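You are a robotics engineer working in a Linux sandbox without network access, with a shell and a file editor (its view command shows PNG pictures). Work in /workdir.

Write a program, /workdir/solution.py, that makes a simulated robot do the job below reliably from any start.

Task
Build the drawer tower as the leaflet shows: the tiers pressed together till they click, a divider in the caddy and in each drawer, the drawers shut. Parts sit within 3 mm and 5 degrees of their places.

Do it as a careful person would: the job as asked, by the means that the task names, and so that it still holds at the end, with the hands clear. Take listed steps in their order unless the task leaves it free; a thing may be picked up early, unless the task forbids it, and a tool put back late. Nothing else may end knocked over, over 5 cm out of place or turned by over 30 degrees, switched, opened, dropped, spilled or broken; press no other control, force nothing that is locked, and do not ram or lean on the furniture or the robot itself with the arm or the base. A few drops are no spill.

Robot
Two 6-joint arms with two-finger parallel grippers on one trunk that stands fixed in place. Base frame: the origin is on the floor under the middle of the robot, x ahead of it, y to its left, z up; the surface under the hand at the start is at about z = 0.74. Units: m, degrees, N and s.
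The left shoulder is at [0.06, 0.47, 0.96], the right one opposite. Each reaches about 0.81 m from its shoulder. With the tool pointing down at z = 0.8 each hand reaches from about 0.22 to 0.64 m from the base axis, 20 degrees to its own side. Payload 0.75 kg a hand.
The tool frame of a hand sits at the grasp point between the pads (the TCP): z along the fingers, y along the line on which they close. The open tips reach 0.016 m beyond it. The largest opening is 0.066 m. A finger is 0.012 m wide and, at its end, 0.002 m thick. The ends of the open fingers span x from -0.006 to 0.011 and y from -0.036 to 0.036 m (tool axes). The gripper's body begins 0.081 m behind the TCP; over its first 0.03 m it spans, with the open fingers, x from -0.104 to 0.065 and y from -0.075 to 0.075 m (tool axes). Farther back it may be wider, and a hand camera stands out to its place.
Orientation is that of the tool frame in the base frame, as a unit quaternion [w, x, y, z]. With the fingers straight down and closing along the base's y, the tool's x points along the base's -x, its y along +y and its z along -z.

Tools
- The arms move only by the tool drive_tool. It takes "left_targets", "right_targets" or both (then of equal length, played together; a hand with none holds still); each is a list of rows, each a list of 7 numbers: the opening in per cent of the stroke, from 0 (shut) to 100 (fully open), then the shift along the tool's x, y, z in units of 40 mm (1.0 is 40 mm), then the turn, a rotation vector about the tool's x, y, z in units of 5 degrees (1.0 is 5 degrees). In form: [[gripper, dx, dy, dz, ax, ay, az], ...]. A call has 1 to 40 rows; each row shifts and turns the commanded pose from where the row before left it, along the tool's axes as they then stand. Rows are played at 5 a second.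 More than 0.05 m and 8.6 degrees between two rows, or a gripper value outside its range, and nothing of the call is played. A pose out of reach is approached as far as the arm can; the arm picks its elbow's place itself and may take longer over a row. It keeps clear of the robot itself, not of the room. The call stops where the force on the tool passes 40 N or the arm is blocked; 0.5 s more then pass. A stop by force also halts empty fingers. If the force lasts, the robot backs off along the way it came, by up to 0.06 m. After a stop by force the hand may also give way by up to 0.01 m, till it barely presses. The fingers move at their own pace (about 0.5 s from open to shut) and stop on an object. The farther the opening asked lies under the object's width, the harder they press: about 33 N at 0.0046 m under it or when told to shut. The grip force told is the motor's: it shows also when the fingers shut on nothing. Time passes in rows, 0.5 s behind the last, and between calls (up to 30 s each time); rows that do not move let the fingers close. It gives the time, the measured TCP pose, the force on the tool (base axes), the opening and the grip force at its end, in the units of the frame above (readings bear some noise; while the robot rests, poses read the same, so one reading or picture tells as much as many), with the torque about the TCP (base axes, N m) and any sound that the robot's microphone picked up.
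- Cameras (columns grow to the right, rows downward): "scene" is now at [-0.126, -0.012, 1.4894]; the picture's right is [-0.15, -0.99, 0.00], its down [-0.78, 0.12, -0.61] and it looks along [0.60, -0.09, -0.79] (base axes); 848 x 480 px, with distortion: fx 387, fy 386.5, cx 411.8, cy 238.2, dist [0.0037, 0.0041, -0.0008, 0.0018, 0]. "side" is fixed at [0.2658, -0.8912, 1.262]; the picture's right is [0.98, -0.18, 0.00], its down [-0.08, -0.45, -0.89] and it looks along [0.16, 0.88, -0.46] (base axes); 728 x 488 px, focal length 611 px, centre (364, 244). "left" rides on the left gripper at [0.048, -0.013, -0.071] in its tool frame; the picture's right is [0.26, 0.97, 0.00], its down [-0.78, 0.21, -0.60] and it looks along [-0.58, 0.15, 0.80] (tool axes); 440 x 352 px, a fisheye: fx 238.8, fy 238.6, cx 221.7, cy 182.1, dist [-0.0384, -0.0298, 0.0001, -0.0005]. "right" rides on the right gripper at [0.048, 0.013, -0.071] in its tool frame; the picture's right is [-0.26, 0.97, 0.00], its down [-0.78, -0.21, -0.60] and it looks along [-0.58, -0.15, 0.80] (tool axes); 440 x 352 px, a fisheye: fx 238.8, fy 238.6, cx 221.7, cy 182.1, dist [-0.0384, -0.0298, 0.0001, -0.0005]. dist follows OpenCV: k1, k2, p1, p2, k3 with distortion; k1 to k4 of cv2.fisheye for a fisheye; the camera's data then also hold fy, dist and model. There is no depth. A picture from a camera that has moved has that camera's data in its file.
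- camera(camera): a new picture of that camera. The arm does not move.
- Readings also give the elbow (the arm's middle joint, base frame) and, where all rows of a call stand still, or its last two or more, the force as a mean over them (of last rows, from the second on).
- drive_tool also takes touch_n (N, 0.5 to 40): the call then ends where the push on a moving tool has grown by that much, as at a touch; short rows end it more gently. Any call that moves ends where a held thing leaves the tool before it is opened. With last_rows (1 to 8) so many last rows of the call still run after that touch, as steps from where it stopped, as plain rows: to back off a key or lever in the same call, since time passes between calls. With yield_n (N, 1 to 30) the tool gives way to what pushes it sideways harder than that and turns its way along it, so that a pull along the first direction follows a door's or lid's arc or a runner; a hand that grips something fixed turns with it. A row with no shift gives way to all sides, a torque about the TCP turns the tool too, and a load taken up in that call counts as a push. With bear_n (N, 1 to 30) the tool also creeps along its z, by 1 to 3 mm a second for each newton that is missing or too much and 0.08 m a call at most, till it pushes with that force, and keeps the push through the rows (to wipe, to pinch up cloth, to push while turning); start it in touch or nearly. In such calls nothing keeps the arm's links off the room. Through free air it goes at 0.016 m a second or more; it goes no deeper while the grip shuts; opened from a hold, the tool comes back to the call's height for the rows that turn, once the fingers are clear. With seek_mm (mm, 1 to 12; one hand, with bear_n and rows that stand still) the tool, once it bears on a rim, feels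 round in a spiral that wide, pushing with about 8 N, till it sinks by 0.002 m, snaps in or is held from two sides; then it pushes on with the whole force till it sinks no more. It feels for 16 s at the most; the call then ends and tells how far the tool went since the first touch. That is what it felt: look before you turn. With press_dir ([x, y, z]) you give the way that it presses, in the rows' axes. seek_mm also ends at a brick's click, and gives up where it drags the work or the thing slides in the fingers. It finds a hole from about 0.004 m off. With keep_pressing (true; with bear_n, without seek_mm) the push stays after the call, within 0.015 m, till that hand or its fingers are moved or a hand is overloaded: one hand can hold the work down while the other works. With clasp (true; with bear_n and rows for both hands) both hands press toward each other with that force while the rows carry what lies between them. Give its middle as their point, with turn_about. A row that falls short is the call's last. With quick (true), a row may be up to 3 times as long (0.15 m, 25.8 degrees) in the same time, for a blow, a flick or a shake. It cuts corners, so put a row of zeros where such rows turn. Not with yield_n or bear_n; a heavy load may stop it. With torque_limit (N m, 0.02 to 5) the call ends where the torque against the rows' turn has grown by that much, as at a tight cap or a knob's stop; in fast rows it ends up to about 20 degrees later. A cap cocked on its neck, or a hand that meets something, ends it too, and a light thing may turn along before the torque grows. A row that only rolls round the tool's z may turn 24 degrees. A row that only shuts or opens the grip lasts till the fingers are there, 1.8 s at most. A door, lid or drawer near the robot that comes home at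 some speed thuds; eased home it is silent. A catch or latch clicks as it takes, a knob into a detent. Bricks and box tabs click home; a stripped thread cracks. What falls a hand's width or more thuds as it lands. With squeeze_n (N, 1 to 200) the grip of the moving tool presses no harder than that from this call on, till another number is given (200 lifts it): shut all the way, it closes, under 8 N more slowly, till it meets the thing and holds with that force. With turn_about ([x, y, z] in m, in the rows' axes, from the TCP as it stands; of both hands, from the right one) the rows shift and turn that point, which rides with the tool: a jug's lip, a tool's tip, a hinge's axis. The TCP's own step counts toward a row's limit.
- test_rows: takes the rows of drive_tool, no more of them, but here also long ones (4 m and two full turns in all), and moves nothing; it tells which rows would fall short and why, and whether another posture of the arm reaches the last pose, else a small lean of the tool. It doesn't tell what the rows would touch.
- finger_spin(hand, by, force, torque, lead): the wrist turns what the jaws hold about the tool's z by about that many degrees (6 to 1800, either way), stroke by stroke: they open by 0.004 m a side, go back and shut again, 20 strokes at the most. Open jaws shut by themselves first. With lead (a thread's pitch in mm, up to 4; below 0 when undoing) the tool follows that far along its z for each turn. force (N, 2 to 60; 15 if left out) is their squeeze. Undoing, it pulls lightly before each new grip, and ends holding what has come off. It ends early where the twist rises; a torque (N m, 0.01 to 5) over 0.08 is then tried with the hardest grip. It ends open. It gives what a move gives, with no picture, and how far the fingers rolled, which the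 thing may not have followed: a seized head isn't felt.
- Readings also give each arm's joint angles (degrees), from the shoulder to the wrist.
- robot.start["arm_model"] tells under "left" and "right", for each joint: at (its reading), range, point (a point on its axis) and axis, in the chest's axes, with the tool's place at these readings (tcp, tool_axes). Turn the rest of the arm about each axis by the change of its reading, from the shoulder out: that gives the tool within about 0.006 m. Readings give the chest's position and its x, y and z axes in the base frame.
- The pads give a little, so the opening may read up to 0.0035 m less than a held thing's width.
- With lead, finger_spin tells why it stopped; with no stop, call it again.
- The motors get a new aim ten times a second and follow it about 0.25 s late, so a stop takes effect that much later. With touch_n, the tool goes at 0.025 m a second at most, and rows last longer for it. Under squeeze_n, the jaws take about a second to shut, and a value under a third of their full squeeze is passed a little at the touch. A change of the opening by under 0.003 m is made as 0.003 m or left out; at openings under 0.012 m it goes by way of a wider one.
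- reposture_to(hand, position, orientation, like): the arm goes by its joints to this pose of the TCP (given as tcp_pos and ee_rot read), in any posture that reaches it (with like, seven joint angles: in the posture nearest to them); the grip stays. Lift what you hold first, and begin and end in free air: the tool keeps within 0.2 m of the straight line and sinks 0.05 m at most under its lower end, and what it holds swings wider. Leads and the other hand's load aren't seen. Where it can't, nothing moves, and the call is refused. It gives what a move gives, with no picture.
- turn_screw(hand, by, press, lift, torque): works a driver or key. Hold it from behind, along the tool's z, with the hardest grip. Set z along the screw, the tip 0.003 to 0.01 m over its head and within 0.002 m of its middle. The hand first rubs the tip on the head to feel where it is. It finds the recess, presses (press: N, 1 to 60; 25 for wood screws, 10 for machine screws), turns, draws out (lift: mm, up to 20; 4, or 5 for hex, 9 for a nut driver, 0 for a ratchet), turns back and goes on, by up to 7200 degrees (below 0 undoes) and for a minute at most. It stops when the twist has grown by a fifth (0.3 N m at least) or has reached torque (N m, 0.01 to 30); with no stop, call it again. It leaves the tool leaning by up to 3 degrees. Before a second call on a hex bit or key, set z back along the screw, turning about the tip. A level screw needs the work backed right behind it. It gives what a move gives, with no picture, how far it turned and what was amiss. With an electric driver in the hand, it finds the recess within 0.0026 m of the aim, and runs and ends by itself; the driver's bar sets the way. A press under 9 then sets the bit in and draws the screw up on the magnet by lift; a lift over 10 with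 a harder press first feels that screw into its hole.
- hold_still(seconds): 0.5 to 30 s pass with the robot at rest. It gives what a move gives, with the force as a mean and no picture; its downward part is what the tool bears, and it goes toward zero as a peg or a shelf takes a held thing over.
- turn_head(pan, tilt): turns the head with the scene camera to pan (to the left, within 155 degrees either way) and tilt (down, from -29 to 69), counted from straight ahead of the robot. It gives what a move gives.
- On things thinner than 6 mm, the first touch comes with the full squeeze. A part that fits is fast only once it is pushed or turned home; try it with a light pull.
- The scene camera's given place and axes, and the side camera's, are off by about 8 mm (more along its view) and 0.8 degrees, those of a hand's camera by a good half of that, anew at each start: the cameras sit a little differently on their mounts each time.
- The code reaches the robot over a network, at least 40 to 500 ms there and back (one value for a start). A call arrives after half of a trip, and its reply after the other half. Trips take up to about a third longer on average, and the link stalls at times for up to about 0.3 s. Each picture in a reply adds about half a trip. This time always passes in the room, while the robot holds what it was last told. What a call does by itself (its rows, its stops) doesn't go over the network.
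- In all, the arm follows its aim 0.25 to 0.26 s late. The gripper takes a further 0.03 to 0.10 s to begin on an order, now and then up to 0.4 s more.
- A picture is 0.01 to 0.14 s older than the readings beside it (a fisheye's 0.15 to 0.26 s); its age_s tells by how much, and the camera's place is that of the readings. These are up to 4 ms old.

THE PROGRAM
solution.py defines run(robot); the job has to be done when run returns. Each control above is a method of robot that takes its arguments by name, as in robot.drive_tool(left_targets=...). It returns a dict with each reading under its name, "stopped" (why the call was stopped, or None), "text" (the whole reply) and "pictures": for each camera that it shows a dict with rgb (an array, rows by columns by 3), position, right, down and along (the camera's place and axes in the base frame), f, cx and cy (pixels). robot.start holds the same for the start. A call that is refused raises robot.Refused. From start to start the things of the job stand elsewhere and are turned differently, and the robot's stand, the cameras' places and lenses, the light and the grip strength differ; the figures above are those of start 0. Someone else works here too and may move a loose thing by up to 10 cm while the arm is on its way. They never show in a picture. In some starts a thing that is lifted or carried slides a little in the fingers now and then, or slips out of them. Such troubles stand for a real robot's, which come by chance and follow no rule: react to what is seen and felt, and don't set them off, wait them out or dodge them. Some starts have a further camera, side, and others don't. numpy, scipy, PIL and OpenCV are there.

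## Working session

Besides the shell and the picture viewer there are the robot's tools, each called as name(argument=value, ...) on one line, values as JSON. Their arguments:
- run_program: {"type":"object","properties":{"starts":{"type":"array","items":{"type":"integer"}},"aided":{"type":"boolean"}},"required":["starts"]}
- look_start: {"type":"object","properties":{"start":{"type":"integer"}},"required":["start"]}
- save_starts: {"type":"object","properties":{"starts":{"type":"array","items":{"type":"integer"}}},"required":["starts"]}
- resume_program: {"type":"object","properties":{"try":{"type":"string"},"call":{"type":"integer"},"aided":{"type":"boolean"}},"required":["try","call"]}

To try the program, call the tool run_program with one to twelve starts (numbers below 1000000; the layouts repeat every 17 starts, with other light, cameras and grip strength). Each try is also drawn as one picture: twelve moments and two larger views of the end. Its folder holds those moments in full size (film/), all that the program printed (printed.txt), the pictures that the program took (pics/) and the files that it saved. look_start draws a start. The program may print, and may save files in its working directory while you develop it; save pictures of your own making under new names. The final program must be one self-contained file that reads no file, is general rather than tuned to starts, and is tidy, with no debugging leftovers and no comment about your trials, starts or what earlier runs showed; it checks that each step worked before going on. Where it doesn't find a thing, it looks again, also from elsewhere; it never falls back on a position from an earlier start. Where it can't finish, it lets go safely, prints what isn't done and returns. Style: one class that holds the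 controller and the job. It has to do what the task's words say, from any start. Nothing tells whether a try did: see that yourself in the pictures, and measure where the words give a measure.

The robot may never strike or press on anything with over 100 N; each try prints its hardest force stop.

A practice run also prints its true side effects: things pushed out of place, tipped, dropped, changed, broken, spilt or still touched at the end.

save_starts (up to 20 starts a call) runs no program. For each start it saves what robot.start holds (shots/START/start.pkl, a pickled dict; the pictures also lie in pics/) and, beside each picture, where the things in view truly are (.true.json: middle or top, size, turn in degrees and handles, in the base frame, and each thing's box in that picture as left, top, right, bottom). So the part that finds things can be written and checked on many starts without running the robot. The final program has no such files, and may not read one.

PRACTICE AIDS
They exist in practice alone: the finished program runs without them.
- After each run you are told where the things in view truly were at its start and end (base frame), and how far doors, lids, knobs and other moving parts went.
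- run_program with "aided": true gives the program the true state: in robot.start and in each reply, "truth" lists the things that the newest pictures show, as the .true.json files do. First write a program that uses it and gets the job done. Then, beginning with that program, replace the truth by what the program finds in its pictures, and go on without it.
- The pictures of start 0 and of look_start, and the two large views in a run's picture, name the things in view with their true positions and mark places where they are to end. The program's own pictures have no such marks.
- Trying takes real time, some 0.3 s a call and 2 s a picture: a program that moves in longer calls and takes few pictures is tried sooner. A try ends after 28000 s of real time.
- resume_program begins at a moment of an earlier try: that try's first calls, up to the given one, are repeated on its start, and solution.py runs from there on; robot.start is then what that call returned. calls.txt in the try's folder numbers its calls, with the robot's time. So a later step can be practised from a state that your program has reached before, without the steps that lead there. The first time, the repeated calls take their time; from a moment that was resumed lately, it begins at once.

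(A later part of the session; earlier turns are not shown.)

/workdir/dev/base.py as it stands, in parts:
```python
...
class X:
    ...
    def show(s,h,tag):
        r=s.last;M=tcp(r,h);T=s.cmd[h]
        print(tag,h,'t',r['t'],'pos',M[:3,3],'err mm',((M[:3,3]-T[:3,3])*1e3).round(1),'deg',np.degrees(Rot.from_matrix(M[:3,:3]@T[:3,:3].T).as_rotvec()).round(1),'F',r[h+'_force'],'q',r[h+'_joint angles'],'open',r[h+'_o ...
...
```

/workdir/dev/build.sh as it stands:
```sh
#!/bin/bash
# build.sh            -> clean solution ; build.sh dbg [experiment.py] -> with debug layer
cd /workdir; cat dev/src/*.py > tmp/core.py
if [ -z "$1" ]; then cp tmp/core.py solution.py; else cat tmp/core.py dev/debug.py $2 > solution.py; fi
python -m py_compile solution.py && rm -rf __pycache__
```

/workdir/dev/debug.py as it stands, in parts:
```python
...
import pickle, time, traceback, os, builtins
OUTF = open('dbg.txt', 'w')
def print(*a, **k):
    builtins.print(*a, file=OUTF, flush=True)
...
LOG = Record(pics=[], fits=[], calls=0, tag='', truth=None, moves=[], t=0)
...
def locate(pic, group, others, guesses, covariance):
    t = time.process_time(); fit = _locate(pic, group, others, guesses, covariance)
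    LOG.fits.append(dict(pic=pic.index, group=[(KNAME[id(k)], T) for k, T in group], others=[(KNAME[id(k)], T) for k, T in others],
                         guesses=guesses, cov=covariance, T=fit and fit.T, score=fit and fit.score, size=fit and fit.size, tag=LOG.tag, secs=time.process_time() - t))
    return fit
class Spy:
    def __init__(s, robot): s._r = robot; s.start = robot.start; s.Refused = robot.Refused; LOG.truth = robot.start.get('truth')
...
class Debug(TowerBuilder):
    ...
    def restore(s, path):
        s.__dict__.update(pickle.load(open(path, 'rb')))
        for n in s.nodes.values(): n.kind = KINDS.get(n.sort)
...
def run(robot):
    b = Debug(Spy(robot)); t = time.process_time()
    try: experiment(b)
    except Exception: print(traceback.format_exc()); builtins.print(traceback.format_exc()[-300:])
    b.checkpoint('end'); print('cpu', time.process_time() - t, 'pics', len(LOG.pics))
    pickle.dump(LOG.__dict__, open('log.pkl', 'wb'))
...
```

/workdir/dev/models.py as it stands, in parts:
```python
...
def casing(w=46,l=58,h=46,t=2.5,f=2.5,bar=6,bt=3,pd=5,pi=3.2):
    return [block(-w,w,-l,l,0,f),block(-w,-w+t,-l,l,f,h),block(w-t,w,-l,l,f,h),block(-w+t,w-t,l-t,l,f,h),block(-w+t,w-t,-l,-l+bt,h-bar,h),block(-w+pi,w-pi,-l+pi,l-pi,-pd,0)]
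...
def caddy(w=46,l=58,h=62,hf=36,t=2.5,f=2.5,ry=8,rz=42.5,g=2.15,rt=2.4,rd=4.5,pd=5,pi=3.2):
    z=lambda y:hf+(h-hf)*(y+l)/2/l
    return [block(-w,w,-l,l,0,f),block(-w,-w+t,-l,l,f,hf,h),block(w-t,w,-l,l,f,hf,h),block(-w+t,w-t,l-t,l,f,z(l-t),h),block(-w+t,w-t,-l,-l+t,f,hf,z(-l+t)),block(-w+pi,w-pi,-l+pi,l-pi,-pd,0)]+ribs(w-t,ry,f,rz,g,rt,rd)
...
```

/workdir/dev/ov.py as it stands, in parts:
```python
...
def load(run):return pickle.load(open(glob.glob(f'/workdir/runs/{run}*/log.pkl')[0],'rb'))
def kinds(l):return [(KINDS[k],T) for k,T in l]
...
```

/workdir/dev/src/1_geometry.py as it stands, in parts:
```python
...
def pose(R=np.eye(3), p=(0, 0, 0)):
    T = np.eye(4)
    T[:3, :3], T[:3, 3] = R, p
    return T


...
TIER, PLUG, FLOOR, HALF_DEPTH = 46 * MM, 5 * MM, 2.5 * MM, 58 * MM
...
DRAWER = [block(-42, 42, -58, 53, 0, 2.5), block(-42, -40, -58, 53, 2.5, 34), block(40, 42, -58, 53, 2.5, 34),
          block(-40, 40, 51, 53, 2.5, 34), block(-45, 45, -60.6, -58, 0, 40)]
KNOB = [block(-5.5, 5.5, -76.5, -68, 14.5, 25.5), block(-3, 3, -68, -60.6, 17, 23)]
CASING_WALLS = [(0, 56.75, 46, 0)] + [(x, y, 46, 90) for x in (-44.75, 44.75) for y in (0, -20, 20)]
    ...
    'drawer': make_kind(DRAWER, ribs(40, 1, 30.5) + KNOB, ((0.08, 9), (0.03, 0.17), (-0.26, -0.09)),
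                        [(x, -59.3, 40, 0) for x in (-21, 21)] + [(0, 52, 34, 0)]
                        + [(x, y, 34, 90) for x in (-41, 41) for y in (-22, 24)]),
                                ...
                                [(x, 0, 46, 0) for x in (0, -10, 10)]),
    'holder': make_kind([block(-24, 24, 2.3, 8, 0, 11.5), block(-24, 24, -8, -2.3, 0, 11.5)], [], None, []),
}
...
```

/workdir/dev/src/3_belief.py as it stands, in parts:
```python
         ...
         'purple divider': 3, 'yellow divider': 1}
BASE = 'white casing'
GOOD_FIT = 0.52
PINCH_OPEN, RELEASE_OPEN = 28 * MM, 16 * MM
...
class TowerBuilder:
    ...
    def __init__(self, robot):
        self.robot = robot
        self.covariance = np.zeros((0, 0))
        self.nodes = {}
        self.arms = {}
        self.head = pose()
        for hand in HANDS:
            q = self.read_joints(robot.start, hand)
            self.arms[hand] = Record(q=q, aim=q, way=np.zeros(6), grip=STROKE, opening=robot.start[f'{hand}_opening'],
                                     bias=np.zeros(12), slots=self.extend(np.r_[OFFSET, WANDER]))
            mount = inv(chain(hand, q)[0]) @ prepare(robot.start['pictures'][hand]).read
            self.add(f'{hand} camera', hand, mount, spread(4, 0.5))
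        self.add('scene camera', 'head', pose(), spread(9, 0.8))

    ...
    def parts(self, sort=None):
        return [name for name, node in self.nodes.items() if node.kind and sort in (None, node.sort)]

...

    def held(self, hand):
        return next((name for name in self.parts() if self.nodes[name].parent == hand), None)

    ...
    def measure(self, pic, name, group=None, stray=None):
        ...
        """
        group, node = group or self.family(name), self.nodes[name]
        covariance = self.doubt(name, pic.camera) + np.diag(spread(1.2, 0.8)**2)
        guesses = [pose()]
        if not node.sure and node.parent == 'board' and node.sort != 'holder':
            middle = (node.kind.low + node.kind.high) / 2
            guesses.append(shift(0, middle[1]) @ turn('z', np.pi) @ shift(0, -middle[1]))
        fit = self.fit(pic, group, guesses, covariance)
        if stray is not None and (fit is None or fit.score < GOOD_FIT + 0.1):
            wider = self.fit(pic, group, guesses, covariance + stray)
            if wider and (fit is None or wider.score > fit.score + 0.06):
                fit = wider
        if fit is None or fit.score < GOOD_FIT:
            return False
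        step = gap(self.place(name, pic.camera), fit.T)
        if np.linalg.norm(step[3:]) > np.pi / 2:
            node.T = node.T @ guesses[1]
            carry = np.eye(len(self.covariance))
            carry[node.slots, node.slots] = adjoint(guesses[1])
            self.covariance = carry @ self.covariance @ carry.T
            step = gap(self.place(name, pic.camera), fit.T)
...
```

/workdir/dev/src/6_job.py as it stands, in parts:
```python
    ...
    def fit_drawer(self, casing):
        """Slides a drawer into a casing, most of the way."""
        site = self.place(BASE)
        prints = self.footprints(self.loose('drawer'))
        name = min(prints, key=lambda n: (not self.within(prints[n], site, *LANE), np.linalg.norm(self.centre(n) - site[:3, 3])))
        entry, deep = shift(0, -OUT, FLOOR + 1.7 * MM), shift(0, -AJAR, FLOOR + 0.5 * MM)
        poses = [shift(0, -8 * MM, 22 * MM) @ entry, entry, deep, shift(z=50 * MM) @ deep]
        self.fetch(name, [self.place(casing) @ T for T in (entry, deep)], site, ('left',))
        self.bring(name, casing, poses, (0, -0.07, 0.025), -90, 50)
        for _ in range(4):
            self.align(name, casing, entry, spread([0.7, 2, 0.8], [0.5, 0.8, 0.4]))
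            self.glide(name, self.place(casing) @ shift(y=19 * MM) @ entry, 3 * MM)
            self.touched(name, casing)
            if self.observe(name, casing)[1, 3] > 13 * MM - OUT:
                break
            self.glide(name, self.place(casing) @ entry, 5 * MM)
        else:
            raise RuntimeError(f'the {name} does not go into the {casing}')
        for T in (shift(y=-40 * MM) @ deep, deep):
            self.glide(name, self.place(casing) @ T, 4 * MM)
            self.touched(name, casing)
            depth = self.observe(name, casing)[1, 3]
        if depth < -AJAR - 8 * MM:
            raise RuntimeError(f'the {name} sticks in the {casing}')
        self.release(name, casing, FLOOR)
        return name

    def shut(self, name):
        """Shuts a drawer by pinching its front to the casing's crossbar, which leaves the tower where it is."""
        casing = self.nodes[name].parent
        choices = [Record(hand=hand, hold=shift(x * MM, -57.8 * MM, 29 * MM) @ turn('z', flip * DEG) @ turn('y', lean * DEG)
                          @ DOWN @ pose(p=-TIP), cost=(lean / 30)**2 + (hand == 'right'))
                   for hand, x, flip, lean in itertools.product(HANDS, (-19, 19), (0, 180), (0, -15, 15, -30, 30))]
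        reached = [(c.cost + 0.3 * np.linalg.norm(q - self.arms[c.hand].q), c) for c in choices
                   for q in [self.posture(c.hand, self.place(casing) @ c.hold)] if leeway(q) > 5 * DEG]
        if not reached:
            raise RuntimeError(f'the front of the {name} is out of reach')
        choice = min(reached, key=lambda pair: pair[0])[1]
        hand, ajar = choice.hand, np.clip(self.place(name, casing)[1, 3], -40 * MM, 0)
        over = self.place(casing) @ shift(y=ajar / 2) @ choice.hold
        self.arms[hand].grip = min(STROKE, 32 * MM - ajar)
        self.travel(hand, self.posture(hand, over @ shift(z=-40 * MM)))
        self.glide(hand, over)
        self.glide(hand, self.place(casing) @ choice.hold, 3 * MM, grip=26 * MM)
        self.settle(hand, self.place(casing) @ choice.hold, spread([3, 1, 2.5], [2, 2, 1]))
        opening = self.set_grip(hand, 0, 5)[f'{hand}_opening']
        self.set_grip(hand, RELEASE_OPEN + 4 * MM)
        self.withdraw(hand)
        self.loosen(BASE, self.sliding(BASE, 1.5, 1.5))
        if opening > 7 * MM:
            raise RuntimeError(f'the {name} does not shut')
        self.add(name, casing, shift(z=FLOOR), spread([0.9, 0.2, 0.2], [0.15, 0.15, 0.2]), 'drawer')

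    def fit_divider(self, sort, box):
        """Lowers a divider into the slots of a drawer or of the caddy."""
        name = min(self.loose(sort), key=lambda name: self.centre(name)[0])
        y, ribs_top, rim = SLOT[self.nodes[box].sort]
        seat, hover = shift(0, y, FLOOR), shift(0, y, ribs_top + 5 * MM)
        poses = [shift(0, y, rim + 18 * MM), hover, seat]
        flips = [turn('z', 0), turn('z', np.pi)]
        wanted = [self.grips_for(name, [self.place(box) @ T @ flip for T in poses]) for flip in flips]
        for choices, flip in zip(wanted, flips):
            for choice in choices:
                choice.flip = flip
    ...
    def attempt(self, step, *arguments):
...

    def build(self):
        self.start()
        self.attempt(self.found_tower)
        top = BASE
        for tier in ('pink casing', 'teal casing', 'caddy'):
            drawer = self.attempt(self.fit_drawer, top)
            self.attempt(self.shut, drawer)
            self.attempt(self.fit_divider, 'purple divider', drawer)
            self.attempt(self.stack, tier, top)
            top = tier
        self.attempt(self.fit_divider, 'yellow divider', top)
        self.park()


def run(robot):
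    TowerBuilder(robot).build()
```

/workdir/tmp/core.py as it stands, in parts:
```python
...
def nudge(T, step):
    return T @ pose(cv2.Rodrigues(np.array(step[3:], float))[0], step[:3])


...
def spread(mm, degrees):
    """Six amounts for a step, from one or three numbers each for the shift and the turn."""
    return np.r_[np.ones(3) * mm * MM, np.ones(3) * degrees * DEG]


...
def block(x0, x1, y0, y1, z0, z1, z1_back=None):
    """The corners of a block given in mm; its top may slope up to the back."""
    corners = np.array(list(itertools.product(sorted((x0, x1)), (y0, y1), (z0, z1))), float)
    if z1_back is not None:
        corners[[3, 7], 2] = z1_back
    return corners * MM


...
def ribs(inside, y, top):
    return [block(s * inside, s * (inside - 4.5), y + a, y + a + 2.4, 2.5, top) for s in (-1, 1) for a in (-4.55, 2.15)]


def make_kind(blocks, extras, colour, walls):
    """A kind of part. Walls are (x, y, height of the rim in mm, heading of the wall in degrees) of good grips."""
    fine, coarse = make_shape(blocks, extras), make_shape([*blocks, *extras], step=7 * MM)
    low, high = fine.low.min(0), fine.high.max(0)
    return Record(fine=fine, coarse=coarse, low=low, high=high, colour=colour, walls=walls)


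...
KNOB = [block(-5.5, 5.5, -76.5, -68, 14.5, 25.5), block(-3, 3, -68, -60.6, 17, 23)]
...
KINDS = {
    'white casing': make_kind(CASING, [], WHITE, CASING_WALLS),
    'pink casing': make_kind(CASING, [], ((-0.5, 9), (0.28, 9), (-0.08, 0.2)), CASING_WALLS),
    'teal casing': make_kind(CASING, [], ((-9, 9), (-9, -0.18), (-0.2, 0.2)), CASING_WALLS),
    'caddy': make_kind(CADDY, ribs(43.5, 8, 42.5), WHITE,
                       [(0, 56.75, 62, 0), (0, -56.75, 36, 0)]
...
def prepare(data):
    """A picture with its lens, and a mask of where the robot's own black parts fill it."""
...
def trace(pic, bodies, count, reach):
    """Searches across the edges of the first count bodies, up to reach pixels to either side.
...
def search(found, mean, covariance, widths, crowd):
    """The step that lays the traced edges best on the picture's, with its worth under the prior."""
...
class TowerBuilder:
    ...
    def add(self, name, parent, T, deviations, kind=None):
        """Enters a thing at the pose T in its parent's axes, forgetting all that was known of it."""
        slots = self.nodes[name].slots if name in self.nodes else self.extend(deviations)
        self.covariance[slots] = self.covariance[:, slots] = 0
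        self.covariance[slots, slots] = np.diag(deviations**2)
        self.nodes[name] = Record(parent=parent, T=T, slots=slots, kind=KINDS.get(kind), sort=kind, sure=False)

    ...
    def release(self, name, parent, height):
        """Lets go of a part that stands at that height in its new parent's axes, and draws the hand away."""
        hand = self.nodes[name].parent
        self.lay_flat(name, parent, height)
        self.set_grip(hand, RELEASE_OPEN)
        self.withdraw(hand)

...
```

View /workdir/tmp/ov.png

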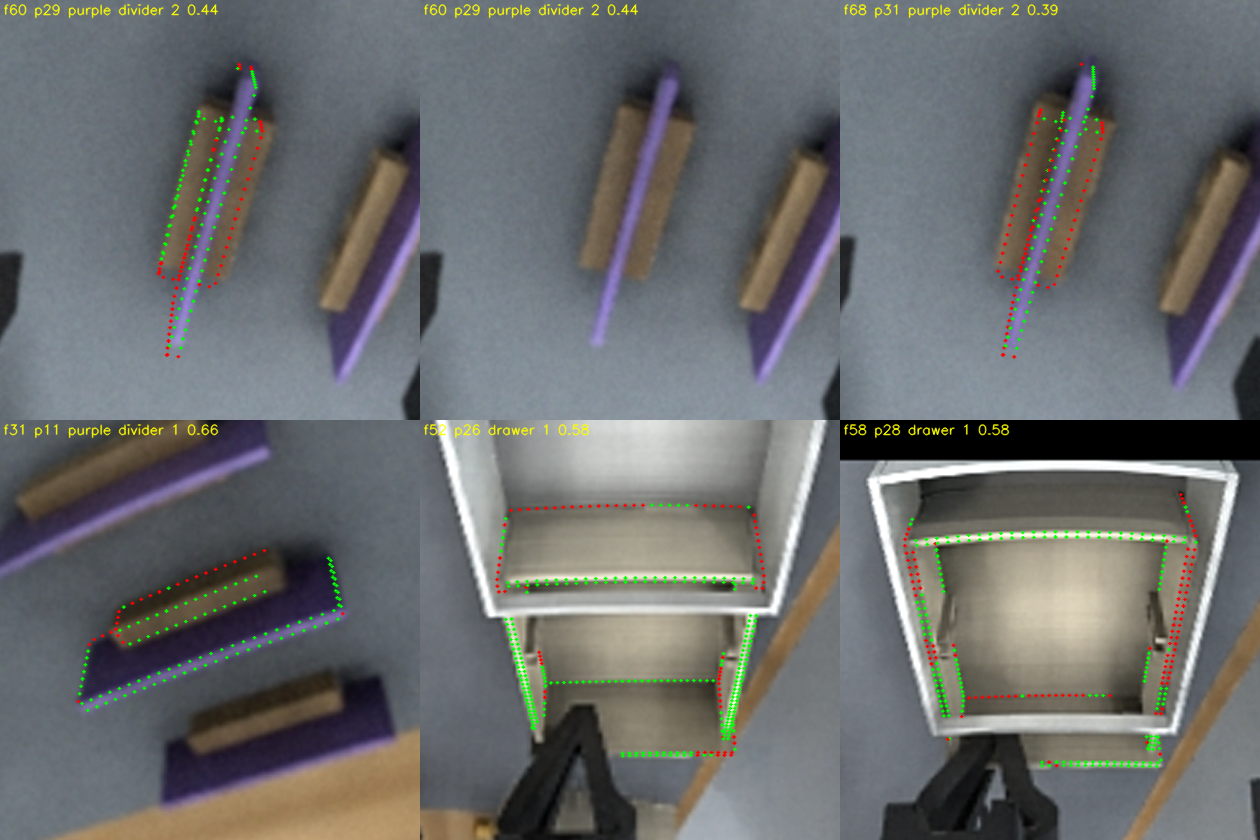

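```bash
cd /workdir; cat > dev/shape.py <<'EOF'
"""Refines shape dimensions by the fit scores on logged pictures."""
import sys;sys.path.insert(0,'/workdir/dev')
from ov import *
import core
def cases(runs,want,test=lambda f:True):
    out=[]
    for r in runs:
        L=load(r);seen=set()
        for f in L['fits']:
            if f['T'] is not None and want(f) and (f['pic'],f['tag']) not in seen and L['pics'][f['pic']][0].get('model')=='fisheye' and test(f):
                seen.add((f['pic'],f['tag']));out.append([prepare(L['pics'][f['pic']][0]),f,f['T']])
    return out
def total(cs,cov,update=False):
    sc=[]
    for c in cs:
        pic,f,T=c;core.RANDOM=np.random.default_rng(0)
        bodies=lambda T:[(k.fine,T@l) for k,l in kinds(f['group'])]+[(k.fine,l) for k,l in kinds(f['others'])]
        fo=trace(pic,bodies(T),len(f['group']),8 if update else 4)
        if not fo:sc.append(0);continue
        st,_,s=search(fo,np.zeros(6),cov,(3,2,1) if update else (1,),600 if update else 60);sc.append(s)
        if update:c[2]=nudge(T,st)
    return np.array(sc)
def optimise(cs,make,p,steps=(1,.5,.25),cov=np.diag(spread(2,1.5)**2)):
    def ev(p,u=False):KINDS.update(make(**p));return total(cs,cov,u)
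    print(len(cs),'cases',ev(p).mean())
    for d in steps:
        ev(p,True);best=ev(p).mean()
        for k in p:
            for sg in (1,-1):
                moved=False
                while True:
                    q={**p,k:p[k]+sg*d};v=ev(q).mean()
                    if v<=best+2e-4:break
                    p,best,moved=q,v,True
                if moved:break
        print(d,round(best,3),p,flush=True)
    print(ev(p).round(2));return p
EOF
cat > tmp/s1.py <<'EOF'
import sys;sys.path.insert(0,'/workdir/dev')
from shape import *
for sort,hl,h in (('purple',38.5,29),('yellow',42.5,46)):
    cs=cases(['007_start0','007_start3','007_start7','009'],lambda f:'holder of '+sort in f['tag'] and f['size']>30)
    def make(L,a,b,H,hl,t,h):
        return {'holder':make_kind([block(-L,L,a,b,0,H),block(-L,L,-b,-a,0,H)],[],None,[]),sort+' divider':make_kind([block(-hl,hl,-t,t,0,h)],[],None,[])}
    optimise(cs,make,dict(L=24,a=2.3,b=9,H=11.5,hl=hl,t=1.5,h=h),(1,1,.5,.25))
EOF
time python tmp/s1.py; grep -h -A12 'purple' shots/0/pics/000_scene.true.json | tr -d '\n ' | cut -c1-600
```

```text
17 cases 0.6116073971238545
1 0.711 {'L': 25, 'a': 5.3, 'b': 9, 'H': 12.5, 'hl': 38.5, 't': 1.5, 'h': 29}
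1 0.71 {'L': 25, 'a': 5.3, 'b': 9, 'H': 12.5, 'hl': 38.5, 't': 1.5, 'h': 29}
0.5 0.711 {'L': 25, 'a': 5.3, 'b': 9, 'H': 13.0, 'hl': 38.5, 't': 1.5, 'h': 29}
0.25 0.706 {'L': 25.25, 'a': 5.3, 'b': 9, 'H': 13.0, 'hl': 38.25, 't': 1.5, 'h': 29}
[0.74 0.77 0.78 0.75 0.73 0.74 0.8  0.59 0.77 0.78 0.8  0.63 0.72 0.75
 0.57 0.52 0.55]
6 cases 0.5238318726314776
1 0.674 {'L': 25, 'a': 4.3, 'b': 10, 'H': 9.5, 'hl': 41.5, 't': 1.5, 'h': 43}
1 0.68 {'L': 25, 'a': 4.3, 'b': 10, 'H': 9.5, 'hl': 42.5, 't': 1.5, 'h': 44}
0.5 0.683 {'L': 25.5, 'a': 4.3, 'b': 10, 'H': 9.5, 'hl': 43.0, 't': 1.5, 'h': 44.5}
0.25 0.685 {'L': 25.5, 'a': 4.3, 'b': 9.75, 'H': 9.5, 'hl': 42.5, 't': 1.25, 'h': 44.5}
[0.71 0.67 0.67 0.68 0.66 0.72]
{"time_s":0.0,"things":[{"name":"smallcreamdrawer","centre":[0.388,0.112,0.773],"size":[0.09,0.13,0.04],"yaw":83.0,"tilt":0,"foot_top_z":[0.753,0.793],"box":[300,232,345,286]},{"name":"lowpurpledivider","centre":[0.501,0.124,0.767],"size":[0.077,0.003,0.029],"yaw":-102.0,"tilt":0,"foot_top_z":[0.753,0.782],"box":[301,217,334,227]},{"name":"smallcreamdrawer","centre":[0.435,0.315,0.773],"size":[0.09,0.13,0.04],"yaw":81.0,"tilt":0,"foot_top_z":[0.753,0.793],"box":[204,227,260,280]},{"name":"lowpurpledivider","centre":[0.548,0.114,0.767],"size":[0.077,0.003,0.029],"yaw":-102.0,"tilt":0,"foot_top_
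real	0m23.226s
user	0m35.254s
sys	0m0.076s
```

```bash
cd /workdir; python - <<'EOF'
import json
for t in json.load(open('shots/0/pics/000_scene.true.json'))['things']:print(t['name'],t['size'],t.get('foot_top_z'))
EOF
python dev/ov.py 009 28r 28 27r 30r 32r 24r; python - <<'EOF'
import cv2;im=cv2.imread('/workdir/tmp/ov.png');print(im.shape)
EOF
```

```text
small cream drawer [0.09, 0.13, 0.04] [0.753, 0.793]
low purple divider [0.077, 0.003, 0.029] [0.753, 0.782]
small cream drawer [0.09, 0.13, 0.04] [0.753, 0.793]
low purple divider [0.077, 0.003, 0.029] [0.753, 0.782]
small cream drawer [0.09, 0.13, 0.04] [0.753, 0.793]
low purple divider [0.077, 0.003, 0.029] [0.753, 0.782]
tall yellow divider [0.085, 0.003, 0.046] [0.753, 0.799]
pink casing [0.092, 0.116, 0.051] [0.753, 0.804]
teal casing [0.092, 0.116, 0.051] [0.753, 0.804]
white brush caddy [0.092, 0.116, 0.067] [0.753, 0.82]
grey work board [0.74, 0.33, 0.025] [0.74, 0.765]
white casing [0.092, 0.116, 0.051] [0.753, 0.804]
(840, 1260, 3)
```

View /workdir/tmp/ov.png

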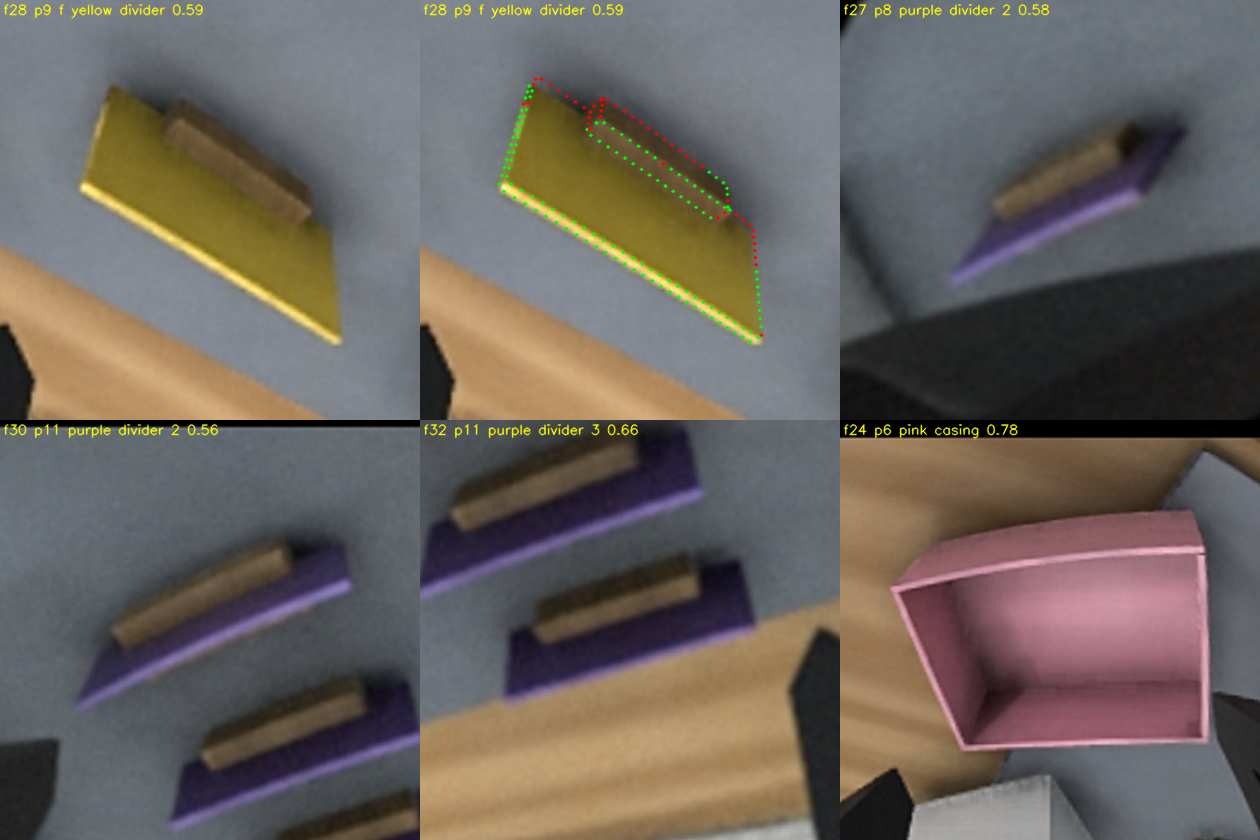

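```bash
cd /workdir; cat > tmp/s1.py <<'EOF'
import sys;sys.path.insert(0,'/workdir/dev')
from shape import *
cs=cases(['007_start0','007_start3','007_start7','009'],lambda f:'holder of ' in f['tag'] and f['size']>30)
def make(L,b,H):return {'holder':make_kind([block(-L,L,-b,b,0,H)],[],None,[])}
optimise(cs,make,dict(L=25,b=9,H=12),(.5,.25))
cs=cases(['007_start0','007_start3','007_start7','009'],lambda f:f['tag'].startswith('drawer') and f['size']>50)
def make(w,t,y1,tb,h,fl,pw,pt,ph,z0):
    return {'drawer':make_kind([block(-w,w,-58,y1,0,fl),block(-w,-w+t,-58,y1,fl,h),block(w-t,w,-58,y1,fl,h),block(-w+t,w-t,y1-tb,y1,fl,h),block(-pw,pw,-58-pt,-58,z0,ph)],ribs(w-t,1,30.5)+KNOB,None,[])}
optimise(cs,make,dict(w=42,t=2,y1=53,tb=2,h=34,fl=2.5,pw=45,pt=2.6,ph=40,z0=0),(.5,.25))
EOF
time python tmp/s1.py
```

```text
23 cases 0.6139929963336536
0.5 0.704 {'L': 25, 'b': 9.5, 'H': 9.5}
0.25 0.719 {'L': 26.0, 'b': 9.5, 'H': 9.75}
[0.68 0.74 0.72 0.83 0.75 0.77 0.75 0.83 0.77 0.68 0.68 0.74 0.8  0.69
 0.72 0.8  0.73 0.59 0.82 0.71 0.58 0.56 0.59]
21 cases 0.7502964036585795
0.5 0.76 {'w': 42, 't': 2, 'y1': 53, 'tb': 2, 'h': 34, 'fl': 2.5, 'pw': 45, 'pt': 2.1, 'ph': 41.0, 'z0': 0}
0.25 0.754 {'w': 42, 't': 2, 'y1': 53, 'tb': 2, 'h': 34, 'fl': 2.5, 'pw': 45, 'pt': 2.1, 'ph': 41.0, 'z0': 0}
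[0.82 0.65 0.82 0.74 0.81 0.82 0.8  0.84 0.8  0.81 0.81 0.78 0.82 0.8
 0.8  0.77 0.76 0.72 0.58 0.6  0.51]
real	0m26.271s
user	0m44.438s
sys	0m0.834s
```

```bash
cd /workdir; python - <<'EOF'
p='dev/src/1_geometry.py';s=open(p).read()
s=s.replace("make_kind([block(-24, 24, 2.3, 8, 0, 11.5), block(-24, 24, -8, -2.3, 0, 11.5)], [], None, [])","make_kind([block(-25.5, 25.5, -9.5, 9.5, 2, 12)], [block(-44, 44, -3, 3, 0, 1.9)], None, [])")
s=s.replace("block(-45, 45, -60.6, -58, 0, 40)","block(-45, 45, -60.4, -58, 0, 40)").replace("-68, -60.6, 17","-68, -60.4, 17").replace("-59.3, 40","-59.2, 40")
open(p,'w').write(s)
p='dev/src/3_belief.py';s=open(p).read()
s=s.replace("GOOD_FIT = 0.52","FAIR_FIT, GOOD_FIT = 0.42, 0.55")
s=s.replace('''        if stray is not None and (fit is None or fit.score < GOOD_FIT + 0.1):
            wider = self.fit(pic, group, guesses, covariance + stray)
            if wider and (fit is None or wider.score > fit.score + 0.06):
                fit = wider
        if fit is None or fit.score < GOOD_FIT:''','''        if stray is not None and (fit is None or fit.score < GOOD_FIT + 0.1):
            wider = self.fit(pic, group, guesses, covariance + stray)
            if wider and wider.score > max(GOOD_FIT - 0.05, fit.score + 0.06 if fit else 0):
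                fit = wider
        if fit is None or fit.score < FAIR_FIT:''')
s=s.replace("        self.head = pose()\n","        self.head = pose()\n        self.done = 0\n")
s=s.replace('''    def held(self, hand):
        return next((name for name in self.parts() if self.nodes[name].parent == hand), None)''','''    def held(self, holder, sort=None):
        """What a hand or a part holds, if anything."""
        return next((name for name in self.parts(sort) if self.nodes[name].parent == holder), None)''')
open(p,'w').write(s)
p='dev/src/6_job.py';s=open(p).read()
s=s.replace('''        self.release(name, casing, FLOOR)
        return name
''','''        self.release(name, casing, FLOOR)
''')
s=s.replace("def shut(self, name):","def shut(self, casing):").replace("        casing = self.nodes[name].parent\n","        name = self.held(casing, 'drawer')\n")
s=s.replace('''    def fit_divider(self, sort, box):
        """Lowers a divider into the slots of a drawer or of the caddy."""
''','''    def fit_divider(self, tier):
        """Lowers a divider into the slots of the caddy, or of the drawer in a casing."""
        sort, box = ('yellow divider', tier) if tier == 'caddy' else ('purple divider', self.held(tier, 'drawer'))
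''')
a=s.index("    def build(self):");b=s.index("def run(robot)")
s=s[:a]+'''    def build(self):
        steps = [(self.start,), (self.found_tower,)]
        for lower, upper in zip(TIERS, TIERS[1:]):
            steps += [(self.fit_drawer, lower), (self.shut, lower), (self.fit_divider, lower), (self.stack, upper, lower)]
        steps += [(self.fit_divider, TIERS[-1]), (self.park,)]
        while self.done < len(steps):
            self.attempt(*steps[self.done])
            self.done += 1


'''+s[b:]
open(p,'w').write(s)
p='dev/src/3_belief.py';s=open(p).read()
s=s.replace("BASE = 'white casing'\n","TIERS = ('white casing', 'pink casing', 'teal casing', 'caddy')\nBASE = TIERS[0]\n")
open(p,'w').write(s)
p='dev/debug.py';s=open(p).read()
s=s.replace("    b = Debug(Spy(robot)); t = time.process_time()\n","""    t = time.process_time()
    if RESUME:
        b = Debug.__new__(Debug); b.robot = Spy(robot); b.restore(RESUME); LOG.calls = int(RESUME.split('_')[-1][:-4])
    else: b = Debug(Spy(robot))
""").replace("OUTF = open","RESUME = None\nOUTF = open")
s=s.replace("print(traceback.format_exc()); builtins.print(traceback.format_exc()[-300:])","print(traceback.format_exc()[-700:]); builtins.print(traceback.format_exc().splitlines()[-1])")
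open(p,'w').write(s)
EOF
cat > dev/resume.sh <<'EOF'
#!/bin/bash
# resume.sh RUN CALL [extra python line]  -> debug build that restores that checkpoint
cd /workdir; echo "RESUME = '$(ls -d /workdir/runs/$1*)/state_$2.pkl'" > tmp/exp.py; echo -e "$3" >> tmp/exp.py; dev/build.sh dbg tmp/exp.py
EOF
cat > dev/show.sh <<'EOF'
#!/bin/bash
# show.sh RUN [from-pattern] -> compact dbg.txt
f=$(ls -d /workdir/runs/$1*)/dbg.txt; if [ -n "$2" ]; then sed -n "/$2/,\$p" $f; else cat $f; fi | sed -E 's/ sd \[[^]]*\]//; s/\[ +/[/g; s/ +/ /g; s/\. / /g; s/\.\]/]/g; s/-0 /0 /g; s/ (divider|casing)//g; s/holder of /H-/' | cut -c1-${W:-170}
EOF
chmod +x dev/*.sh
dev/resume.sh 009 92 "def experiment(b): b.done = 4; b.build()"
```

```text
(no output)
```

resume_program(try="009_start1", call=92, aided=true)

```text
start 1: the program ran to its end; ended at 270 s after 74 calls; force stops 0; side effects: tower divider0 is still touched; picture: runs/010_start1/film.png
truly, at the start (base frame, m): small cream drawer middle [0.367, 0.158, 0.773], turned 152.0 degrees; low purple divider middle [0.518, 0.12, 0.767], turned -100.0 degrees; small cream drawer middle [0.428, 0.347, 0.773], turned 65.0 degrees; low purple divider middle [0.565, 0.111, 0.767], turned -100.0 degrees; small cream drawer middle [0.593, 0.277, 0.773], turned 61.0 degrees; low purple divider middle [0.612, 0.103, 0.767], turned -100.0 degrees; tall yellow divider middle [0.512, -0.194, 0.776], turned -100.0 degrees; pink casing middle [0.318, -0.393, 0.776], turned -155.0 degrees; teal casing middle [0.338, -0.044, 0.778], turned -107.0 degrees; white brush caddy middle [0.513, -0.393, 0.786], turned 35.0 degrees; grey work board middle [0.451, -0.026, 0.752], turned -100.0 degrees; white casing middle [0.495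, -0.034, 0.778], turned -100.0 degrees
truly, at the end (base frame, m): small cream drawer middle [0.375, 0.005, 0.781], turned -180.0 degrees; low purple divider middle [0.375, -0.008, 0.778], turned 0.0 degrees; small cream drawer middle [0.428, 0.347, 0.773], turned 65.0 degrees; low purple divider middle [0.565, 0.111, 0.767], turned -100.0 degrees; small cream drawer middle [0.593, 0.277, 0.773], turned 61.0 degrees; low purple divider middle [0.612, 0.103, 0.767], turned -100.0 degrees; tall yellow divider middle [0.512, -0.194, 0.776], turned -100.0 degrees; pink casing middle [0.318, -0.393, 0.776], turned -155.0 degrees; teal casing middle [0.34, -0.14, 0.779], turned -91.0 degrees; white brush caddy middle [0.513, -0.393, 0.786], turned 35.0 degrees; white casing middle [0.375, -0.008, 0.778], turned -180.0 degrees; grey work board middle [0.451, -0.026, 0.752], turned -100.0 degrees; drawer tower leaflet middle [0.846, -0.028, 0.873], turned -109.0 degrees
RuntimeError: the purple divider 2 is not where it should be
```

```bash
cd /workdir; dev/show.sh 010
```

```text
== fit_divider ['white']: call 92 t 0 {'left': [0.9, 0.2, -0.5, -0.8, 2.1, -1.1], 'right': [0.5, -0.3, 0.0, -0.3, -0.7, -1.5]}
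- c92 pick ['purple 2']
 c94 p0 f0 left H-purple 2: ok 0.59/47 0.59/47 step [0.4 -0.7 0.1 -0.1 -0.2 -0.1] TRUE err [0.7 5.1 0.1] yaw 0.9 tilt 0.2/0
 c96 p1 f2 left H-purple 2: ok 0.44/78 0.43/78 step [0.4 -0.1 0 0.2 -0.2 -0.3] TRUE err [1.3 4.6 0.1] yaw 0.8 tilt 0.2/0
 c104 p2 f4 right white: ok 0.78/125 step [-0.5 2.1 -0.4 -0.1 0.2 0 ] TRUE err [-0.1 4 -0.2] yaw -0.4 tilt 0.2/0
 c104 p2 f5 right drawer 1: ok 0.51/27 step [0.1 0.3 0 -0.1 0 -0.1] TRUE err [-1.1 1.6 -1.3] yaw -0.5 tilt 0.3/0
 c106 p3 f6 right white: ok 0.77/111 step [0.1 0 0 0 0 0 ] TRUE err [0 3.8 -0.3] yaw -0.4 tilt 0.2/0
 c106 p3 f7 right drawer 1: ok 0.44/19 step [-0.1 0.1 0 -0.1 0 0 ] TRUE err [-0.9 1.4 -1.3] yaw -0.5 tilt 0.3/0
 c106 p3 f8 right purple 2: ok 0.63/18 0.64/18 step [1.8 -1.8 1.4 -0.3 0.3 -0.8] TRUE err [-1 3.3 -0.2] yaw -0.3 tilt 1.3/1
- c106 align ['purple 2', 'drawer 1']
 c113 p4 f10 right white: ok 0.77/115 step [0.1 0 0 0 0 0 ] TRUE err [0.4 2.8 -0.2] yaw -0.4 tilt 0.2/0
 c113 p4 f11 right drawer 1: ok 0.45/21 step [0 0.1 0 0 0 -0.1] TRUE err [-0.5 0.3 -1.2] yaw -0.5 tilt 0.3/0
 c113 p4 f12 right purple 2: ok 0.61/18 0.63/19 step [1.4 -0.5 -0.7 -0.1 -0.1 0 ] TRUE err [-2 3.6 -0.7] yaw -0.7 tilt 0.3/1
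 c120 p5 f14 right white: ok 0.77/112 step [0 0 0 0 0 0] TRUE err [0.7 2.5 -0.2] yaw -0.4 tilt 0.2/0
 c120 p5 f15 right drawer 1: ok 0.48/20 step [0 0.1 0 0 0 0 ] TRUE err [-0.2 0 -1.1] yaw -0.5 tilt 0.4/0
 c120 p5 f16 right purple 2: ok 0.64/17 0.64/17 step [0.5 -0.9 -0.3 -0.1 -0.2 0.1] TRUE err [-3.1 3.3 -2.5] yaw -0.1 tilt 1.4/2
- c123 align ['purple 2', 'drawer 1']
 c130 p6 f18 right white: ok 0.75/108 step [0 0 0 0 0 -0] TRUE err [1 2.2 -0.1] yaw -0.4 tilt 0.2/0
 c130 p6 f19 right drawer 1: NO 0.37/18 step [0 0 0 0 0 0] TRUE err [0.1 -0.3 -1.1] yaw -0.6 tilt 0.4/0
 c130 p6 f20 right purple 2: ok 0.57/17 0.58/17 step [0.4 0.1 -0.6 0 0.3 -0.1] TRUE err [-2.6 3 -1.7] yaw -0.5 tilt 1.8/2
 c131 p7 f22 left white: ok 0.61/187 0.58/194 step [5.3 -2.8 -2.5 -1.1 -0.9 1 ] TRUE err [0 1.4 0 ] yaw -0.1 tilt 0.2/0
 c131 p7 f24 left drawer 1: ok 0.75/72 step [0.1 -0.2 -0.2 0.1 0.1 0 ] TRUE err [-1.3 -0.8 -1.2] yaw -0.2 tilt 0.4/0
 c131 p7 f25 left purple 2: ok 0.62/55 0.66/56 step [-2.1 0.3 1.3 0.3 0.1 -0.1] TRUE err [0.5 0.6 2 ] yaw -0.7 tilt 1.8/2
 c138 p8 f27 right white: ok 0.77/107 step [1.9 0.1 0.1 0.1 -0.1 -0.1] TRUE err [-1.7 2 -0.1] yaw -0.1 tilt 0.1/0
 c138 p8 f28 right drawer 1: ok 0.47/18 step [0 0.1 0 0 0 0 ] TRUE err [-0.7 -0.5 -1.2] yaw -0.3 tilt 0.4/0
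 c138 p8 f29 right purple 2: ok 0.67/17 step [0.4 -0.2 -0.3 -0.2 0 0 ] TRUE err [-0.3 0.5 1.2] yaw -0.7 tilt 1.7/2
 c139 p9 f30 left white: ok 0.62/194 0.62/194 step [0.4 0.1 -0.4 -0.3 0.2 0.1] TRUE err [-1.7 1.6 -0.1] yaw -0.1 tilt 0.3/0
 c139 p9 f32 left drawer 1: ok 0.77/71 step [0 -0.3 -0.2 0.1 0.1 0.1] TRUE err [-0.9 -0.5 -1.3] yaw -0.2 tilt 0.4/0
 c139 p9 f33 left purple 2: ok 0.63/55 0.65/59 step [-0.3 -0.1 0.1 0.1 0 0.1] TRUE err [0.2 0.6 1.5] yaw -0.8 tilt 1.6/2
 c146 p10 f35 right white: ok 0.75/107 step [0 0 0 0.1 -0.1 0 ] TRUE err [-1.8 1.9 -0.1] yaw -0.1 tilt 0.2/0
 c146 p10 f36 right drawer 1: ok 0.47/19 step [0 0.1 0 0 0 0 ] TRUE err [-1 -0.4 -1.3] yaw -0.2 tilt 0.4/0
 c146 p10 f37 right purple 2: ok 0.65/17 step [0.9 0.6 0.4 0 0 -0.1] TRUE err [-0.5 1.4 1.5] yaw -0.2 tilt 1.9/2
 c147 p11 f38 left white: ok 0.58/200 0.74/235 step [-1.4 -1.4 3.6 0.3 0.2 0 ] TRUE err [-2.1 5 0.2] yaw -0.1 tilt 0.3/0
 c147 p11 f40 left drawer 1: ok 0.50/61 step [0.1 -0.1 -0.2 0.1 0 0 ] TRUE err [-1.5 3 -1 ] yaw -0.3 tilt 0.4/0
 c147 p11 f41 left purple 2: ok 0.61/57 0.64/58 step [-0.1 -0.1 0 0 0 0.1] TRUE err [-2.3 2.8 -1.2] yaw -0.1 tilt 2.4/2
 c154 p12 f43 right white: ok 0.77/107 step [-0.8 3.2 0 0.1 -0.1 0.1] TRUE err [-1.6 2 0.2] yaw -0.0 tilt 0.2/0
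 c154 p12 f44 right drawer 1: ok 0.45/18 step [0 0.1 0 -0.1 0 0 ] TRUE err [-0.8 -0.3 -1.1] yaw -0.2 tilt 0.5/0
 c154 p12 f45 right purple 2: ok 0.63/18 0.65/18 step [0.1 0.2 0.6 0 0.2 0 ] TRUE err [-1.9 1.7 0.1] yaw -0.6 tilt 2.9/3
 c155 p13 f47 left white: ok 0.67/187 step [0.6 -2.7 1 -0.1 -0.1 0 ] TRUE err [-2.5 4.9 0.4] yaw 0.1 tilt 0.4/0
 c155 p13 f48 left drawer 1: ok 0.61/53 step [0.3 0 -0.3 0.2 -0.3 0.1] TRUE err [-1.8 2.8 -1.1] yaw -0.1 tilt 0.6/0
 c155 p13 f49 left purple 2: ok 0.63/55 0.67/55 step [-0.2 -0.1 0 0 0.1 0 ] TRUE err [-2.1 1.9 -0.4] yaw -0.6 tilt 3.0/3
 c163 p14 f51 right white: ok 0.79/101 step [-0.5 2.9 -0.3 0 0.1 0.2] TRUE err [-1.1 2.2 0 ] yaw 0.3 tilt 0.4/0
 c163 p14 f52 right drawer 1: ok 0.53/13 step [-0.1 0.1 -0.1 -0.1 0.1 0 ] TRUE err [-2.4 -3.2 -1.4] yaw 0.1 tilt 0.5/0
 c163 p14 f53 right purple 2: ok 0.63/11 0.64/11 step [0.2 0.5 0.3 0.1 0.3 0 ] TRUE err [-1 2.2 0 ] yaw 0.1 tilt 0.6/0
 c164 p15 f55 left white: ok 0.62/199 0.66/230 step [2 -0.7 -2.6 -0.2 -0.3 -0.2] TRUE err [-1.3 2.2 0 ] yaw 0.2 tilt 0.4/0
 c164 p15 f57 left drawer 1: ok 0.73/81 step [-0.2 -1.6 -0.2 -0.8 0.3 0.1] TRUE err [-5 -2.9 -2.1] yaw 0.7 tilt 0.6/0
 c164 p15 f58 left purple 2: ok 0.58/55 0.59/56 step [-0.2 -0.1 -0.1 0 0.1 0.2] TRUE err [-1.7 0.9 1.6] yaw 0.8 tilt 0.4/0
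 c166 p16 f60 right white: ok 0.79/93 step [-0.6 1.6 -0.1 0.2 0.1 0.1] TRUE err [-3.9 2.3 -0.8] yaw 1.0 tilt 0.2/0
 c166 p16 f61 right drawer 1: NO 0.37/11 step [0 0 0 0 0 0] TRUE err [-4.4 0.5 -2.3] yaw 0.8 tilt 0.4/0
 c166 p16 f62 right purple 2: NO 0.32/7 0.33/6 step [0 0 0 0 0 0] TRUE err [-2.9 0.6 1.9] yaw 0.9 tilt 0.3/0
the purple 2 is not where it should be
build
 self.attempt(*steps[self.done])
 ~~~~~~~~~~~~^^^^^^^^^^^^^^^^^^^
 File "solution.py", line 1396, in attempt
 return step(*arguments)
 File "solution.py", line 1477, in method
 return getattr(TowerBuilder, name)(s, *a, **k)
 ~~~~~~~~~~~~~~~~~~~~~~~~~~~^^^^^^^^^^^^
 File "solution.py", line 1344, in fit_divider
 self.observe(name, box, True)
 ~~~~~~~~~~~~^^^^^^^^^^^^^^^^^
 File "solution.py", line 1195, in observe
 self.see(pic, name, camera != hand)
 ~~~~~~~~^^^^^^^^^^^^^^^^^^^^^^^^^^^
 File "solution.py", line 1185, in see
 raise RuntimeError(f'the {name} is not where it should be')
RuntimeError: the purple 2 is not where it should be

== end: call 166 t 269.6 {'left': [0.7, -0.2, 0.2, -1.0, 1.1, -1.4], 'right': [0.7, -0.3, 0.2, -0.7, -0.7, -1.6]}
cpu 9.860060396 pics 17
```

```bash
cd /workdir; python dev/ov.py 010 2 p6 18 p7 22 39 25 60 p16
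```

```text
(no output)
```

View /workdir/tmp/ov.png

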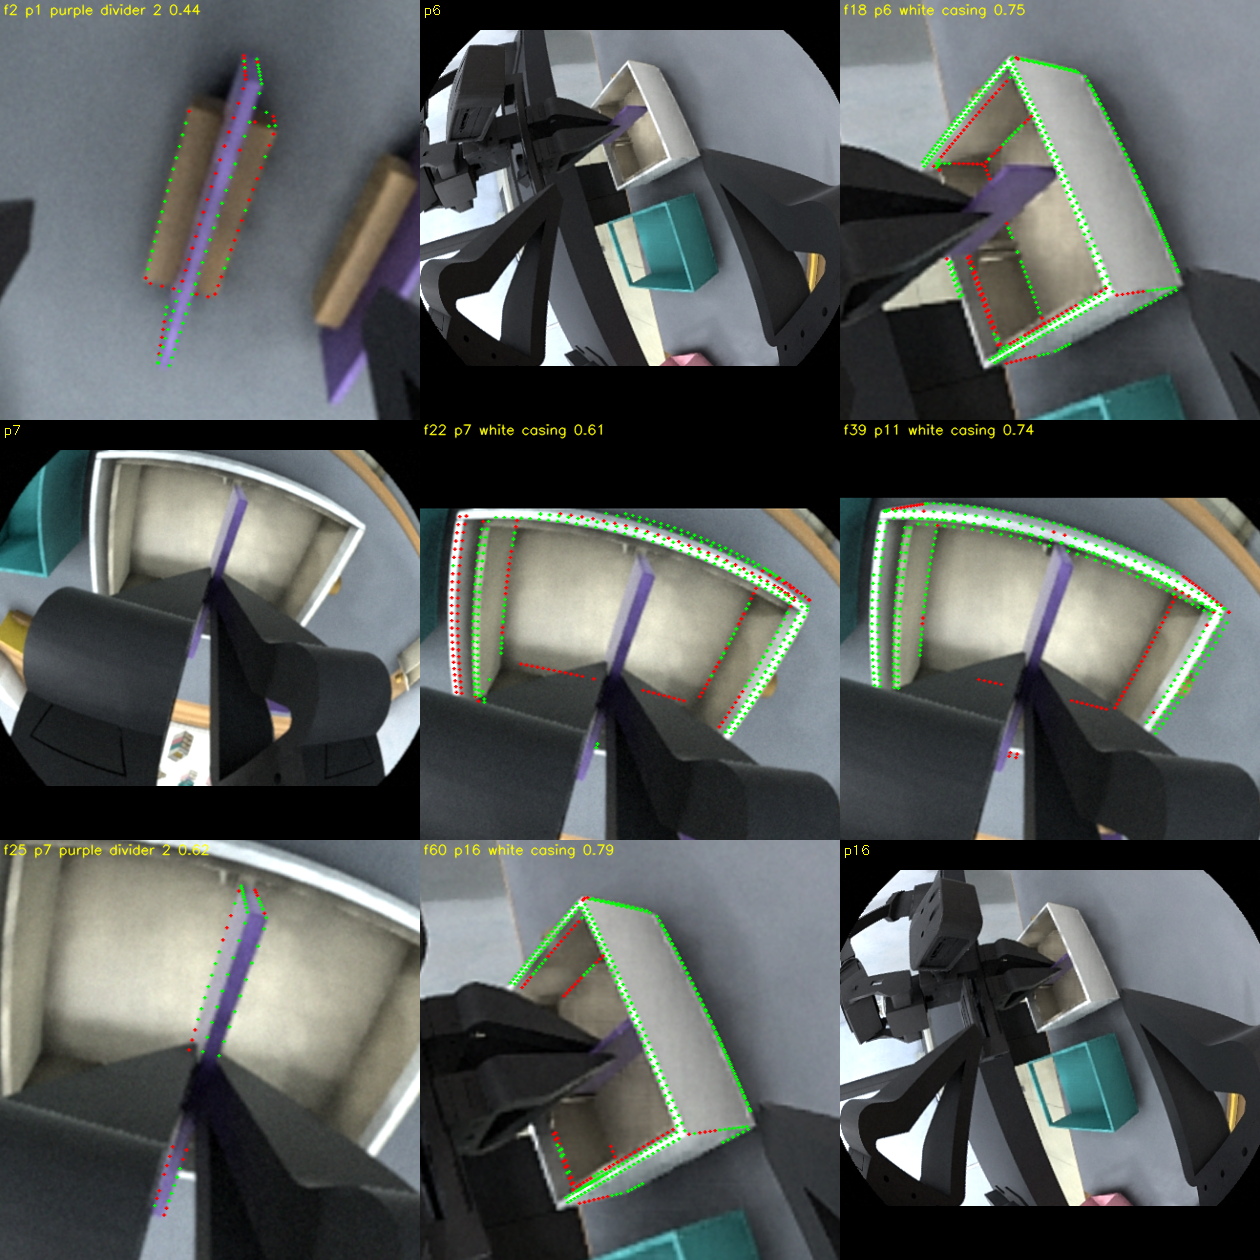

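```bash
cd /workdir; python - <<'EOF'
import sys;sys.path.insert(0,'/workdir/dev')
from ov import *
L=load('009')
for c,n,k,r in L['moves']:
    if 85<=c<=92:print(c,len(k.get('left_targets',[])),round(k['left_targets'][-1][0],1),r['left_opening'],r['left_finger_force'],r['left_force'],[x for x in r if 'sound' in x])
L=load('010');ts=[]
for p in (7,11,13,15):
    pic=prepare(L['pics'][p][0]);im=np.clip(pic.rgb*(150/pic.level),0,255).astype(np.uint8)[...,::-1]
    ts.append(cv2.resize(im[10:150,185:290],None,fx=3,fy=3,interpolation=cv2.INTER_CUBIC))
t2=[cv2.resize(np.clip(prepare(L['pics'][p][0]).rgb*1.6,0,255).astype(np.uint8)[10:70,215:278,::-1],None,fx=5,fy=5,interpolation=cv2.INTER_CUBIC) for p in (7,11,13,15)]
cv2.imwrite('tmp/ov.png',np.vstack([np.hstack(ts),np.hstack(t2)]))
EOF
cat > tmp/s1.py <<'EOF'
import sys;sys.path.insert(0,'/workdir/dev')
from shape import *
cs=cases(['010'],lambda f:f['tag'].startswith('purple') and f['size']>15)
def make(t,hl,h):return {'purple divider':make_kind([block(-hl,hl,-t,t,0,h)],[],None,[])}
optimise(cs,make,dict(t=1.5,hl=38.5,h=29),(.25,.1))
EOF
python tmp/s1.py
```

```text
85 1 24.2 0.0162 0.0 [-8.6, 11.1, 2.5] []
86 5 24.2 0.0162 0.2 [3.0, -2.3, -7.2] []
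87 1 86.3 0.0569 0.1 [-6.4, 8.6, 2.0] []
88 6 86.3 0.0569 0.1 [0.8, -2.4, 4.0] []
89 5 39.4 0.0258 0.4 [-9.0, 12.2, 2.0] []
90 5 0.0 0.0042 33.0 [-6.1, 8.6, 3.2] []
91 1 30.3 0.0202 0.1 [-7.3, 10.1, 2.9] []
92 6 30.3 0.0202 0.1 [2.7, -2.8, -6.7] []
12 cases 0.5995783701762258
0.25 0.614 {'t': 1.5, 'hl': 38.25, 'h': 29}
0.1 0.619 {'t': 1.5, 'hl': 38.25, 'h': 29}
[0.62 0.58 0.63 0.57 0.62 0.68 0.61 0.66 0.62 0.64 0.63 0.57]
```

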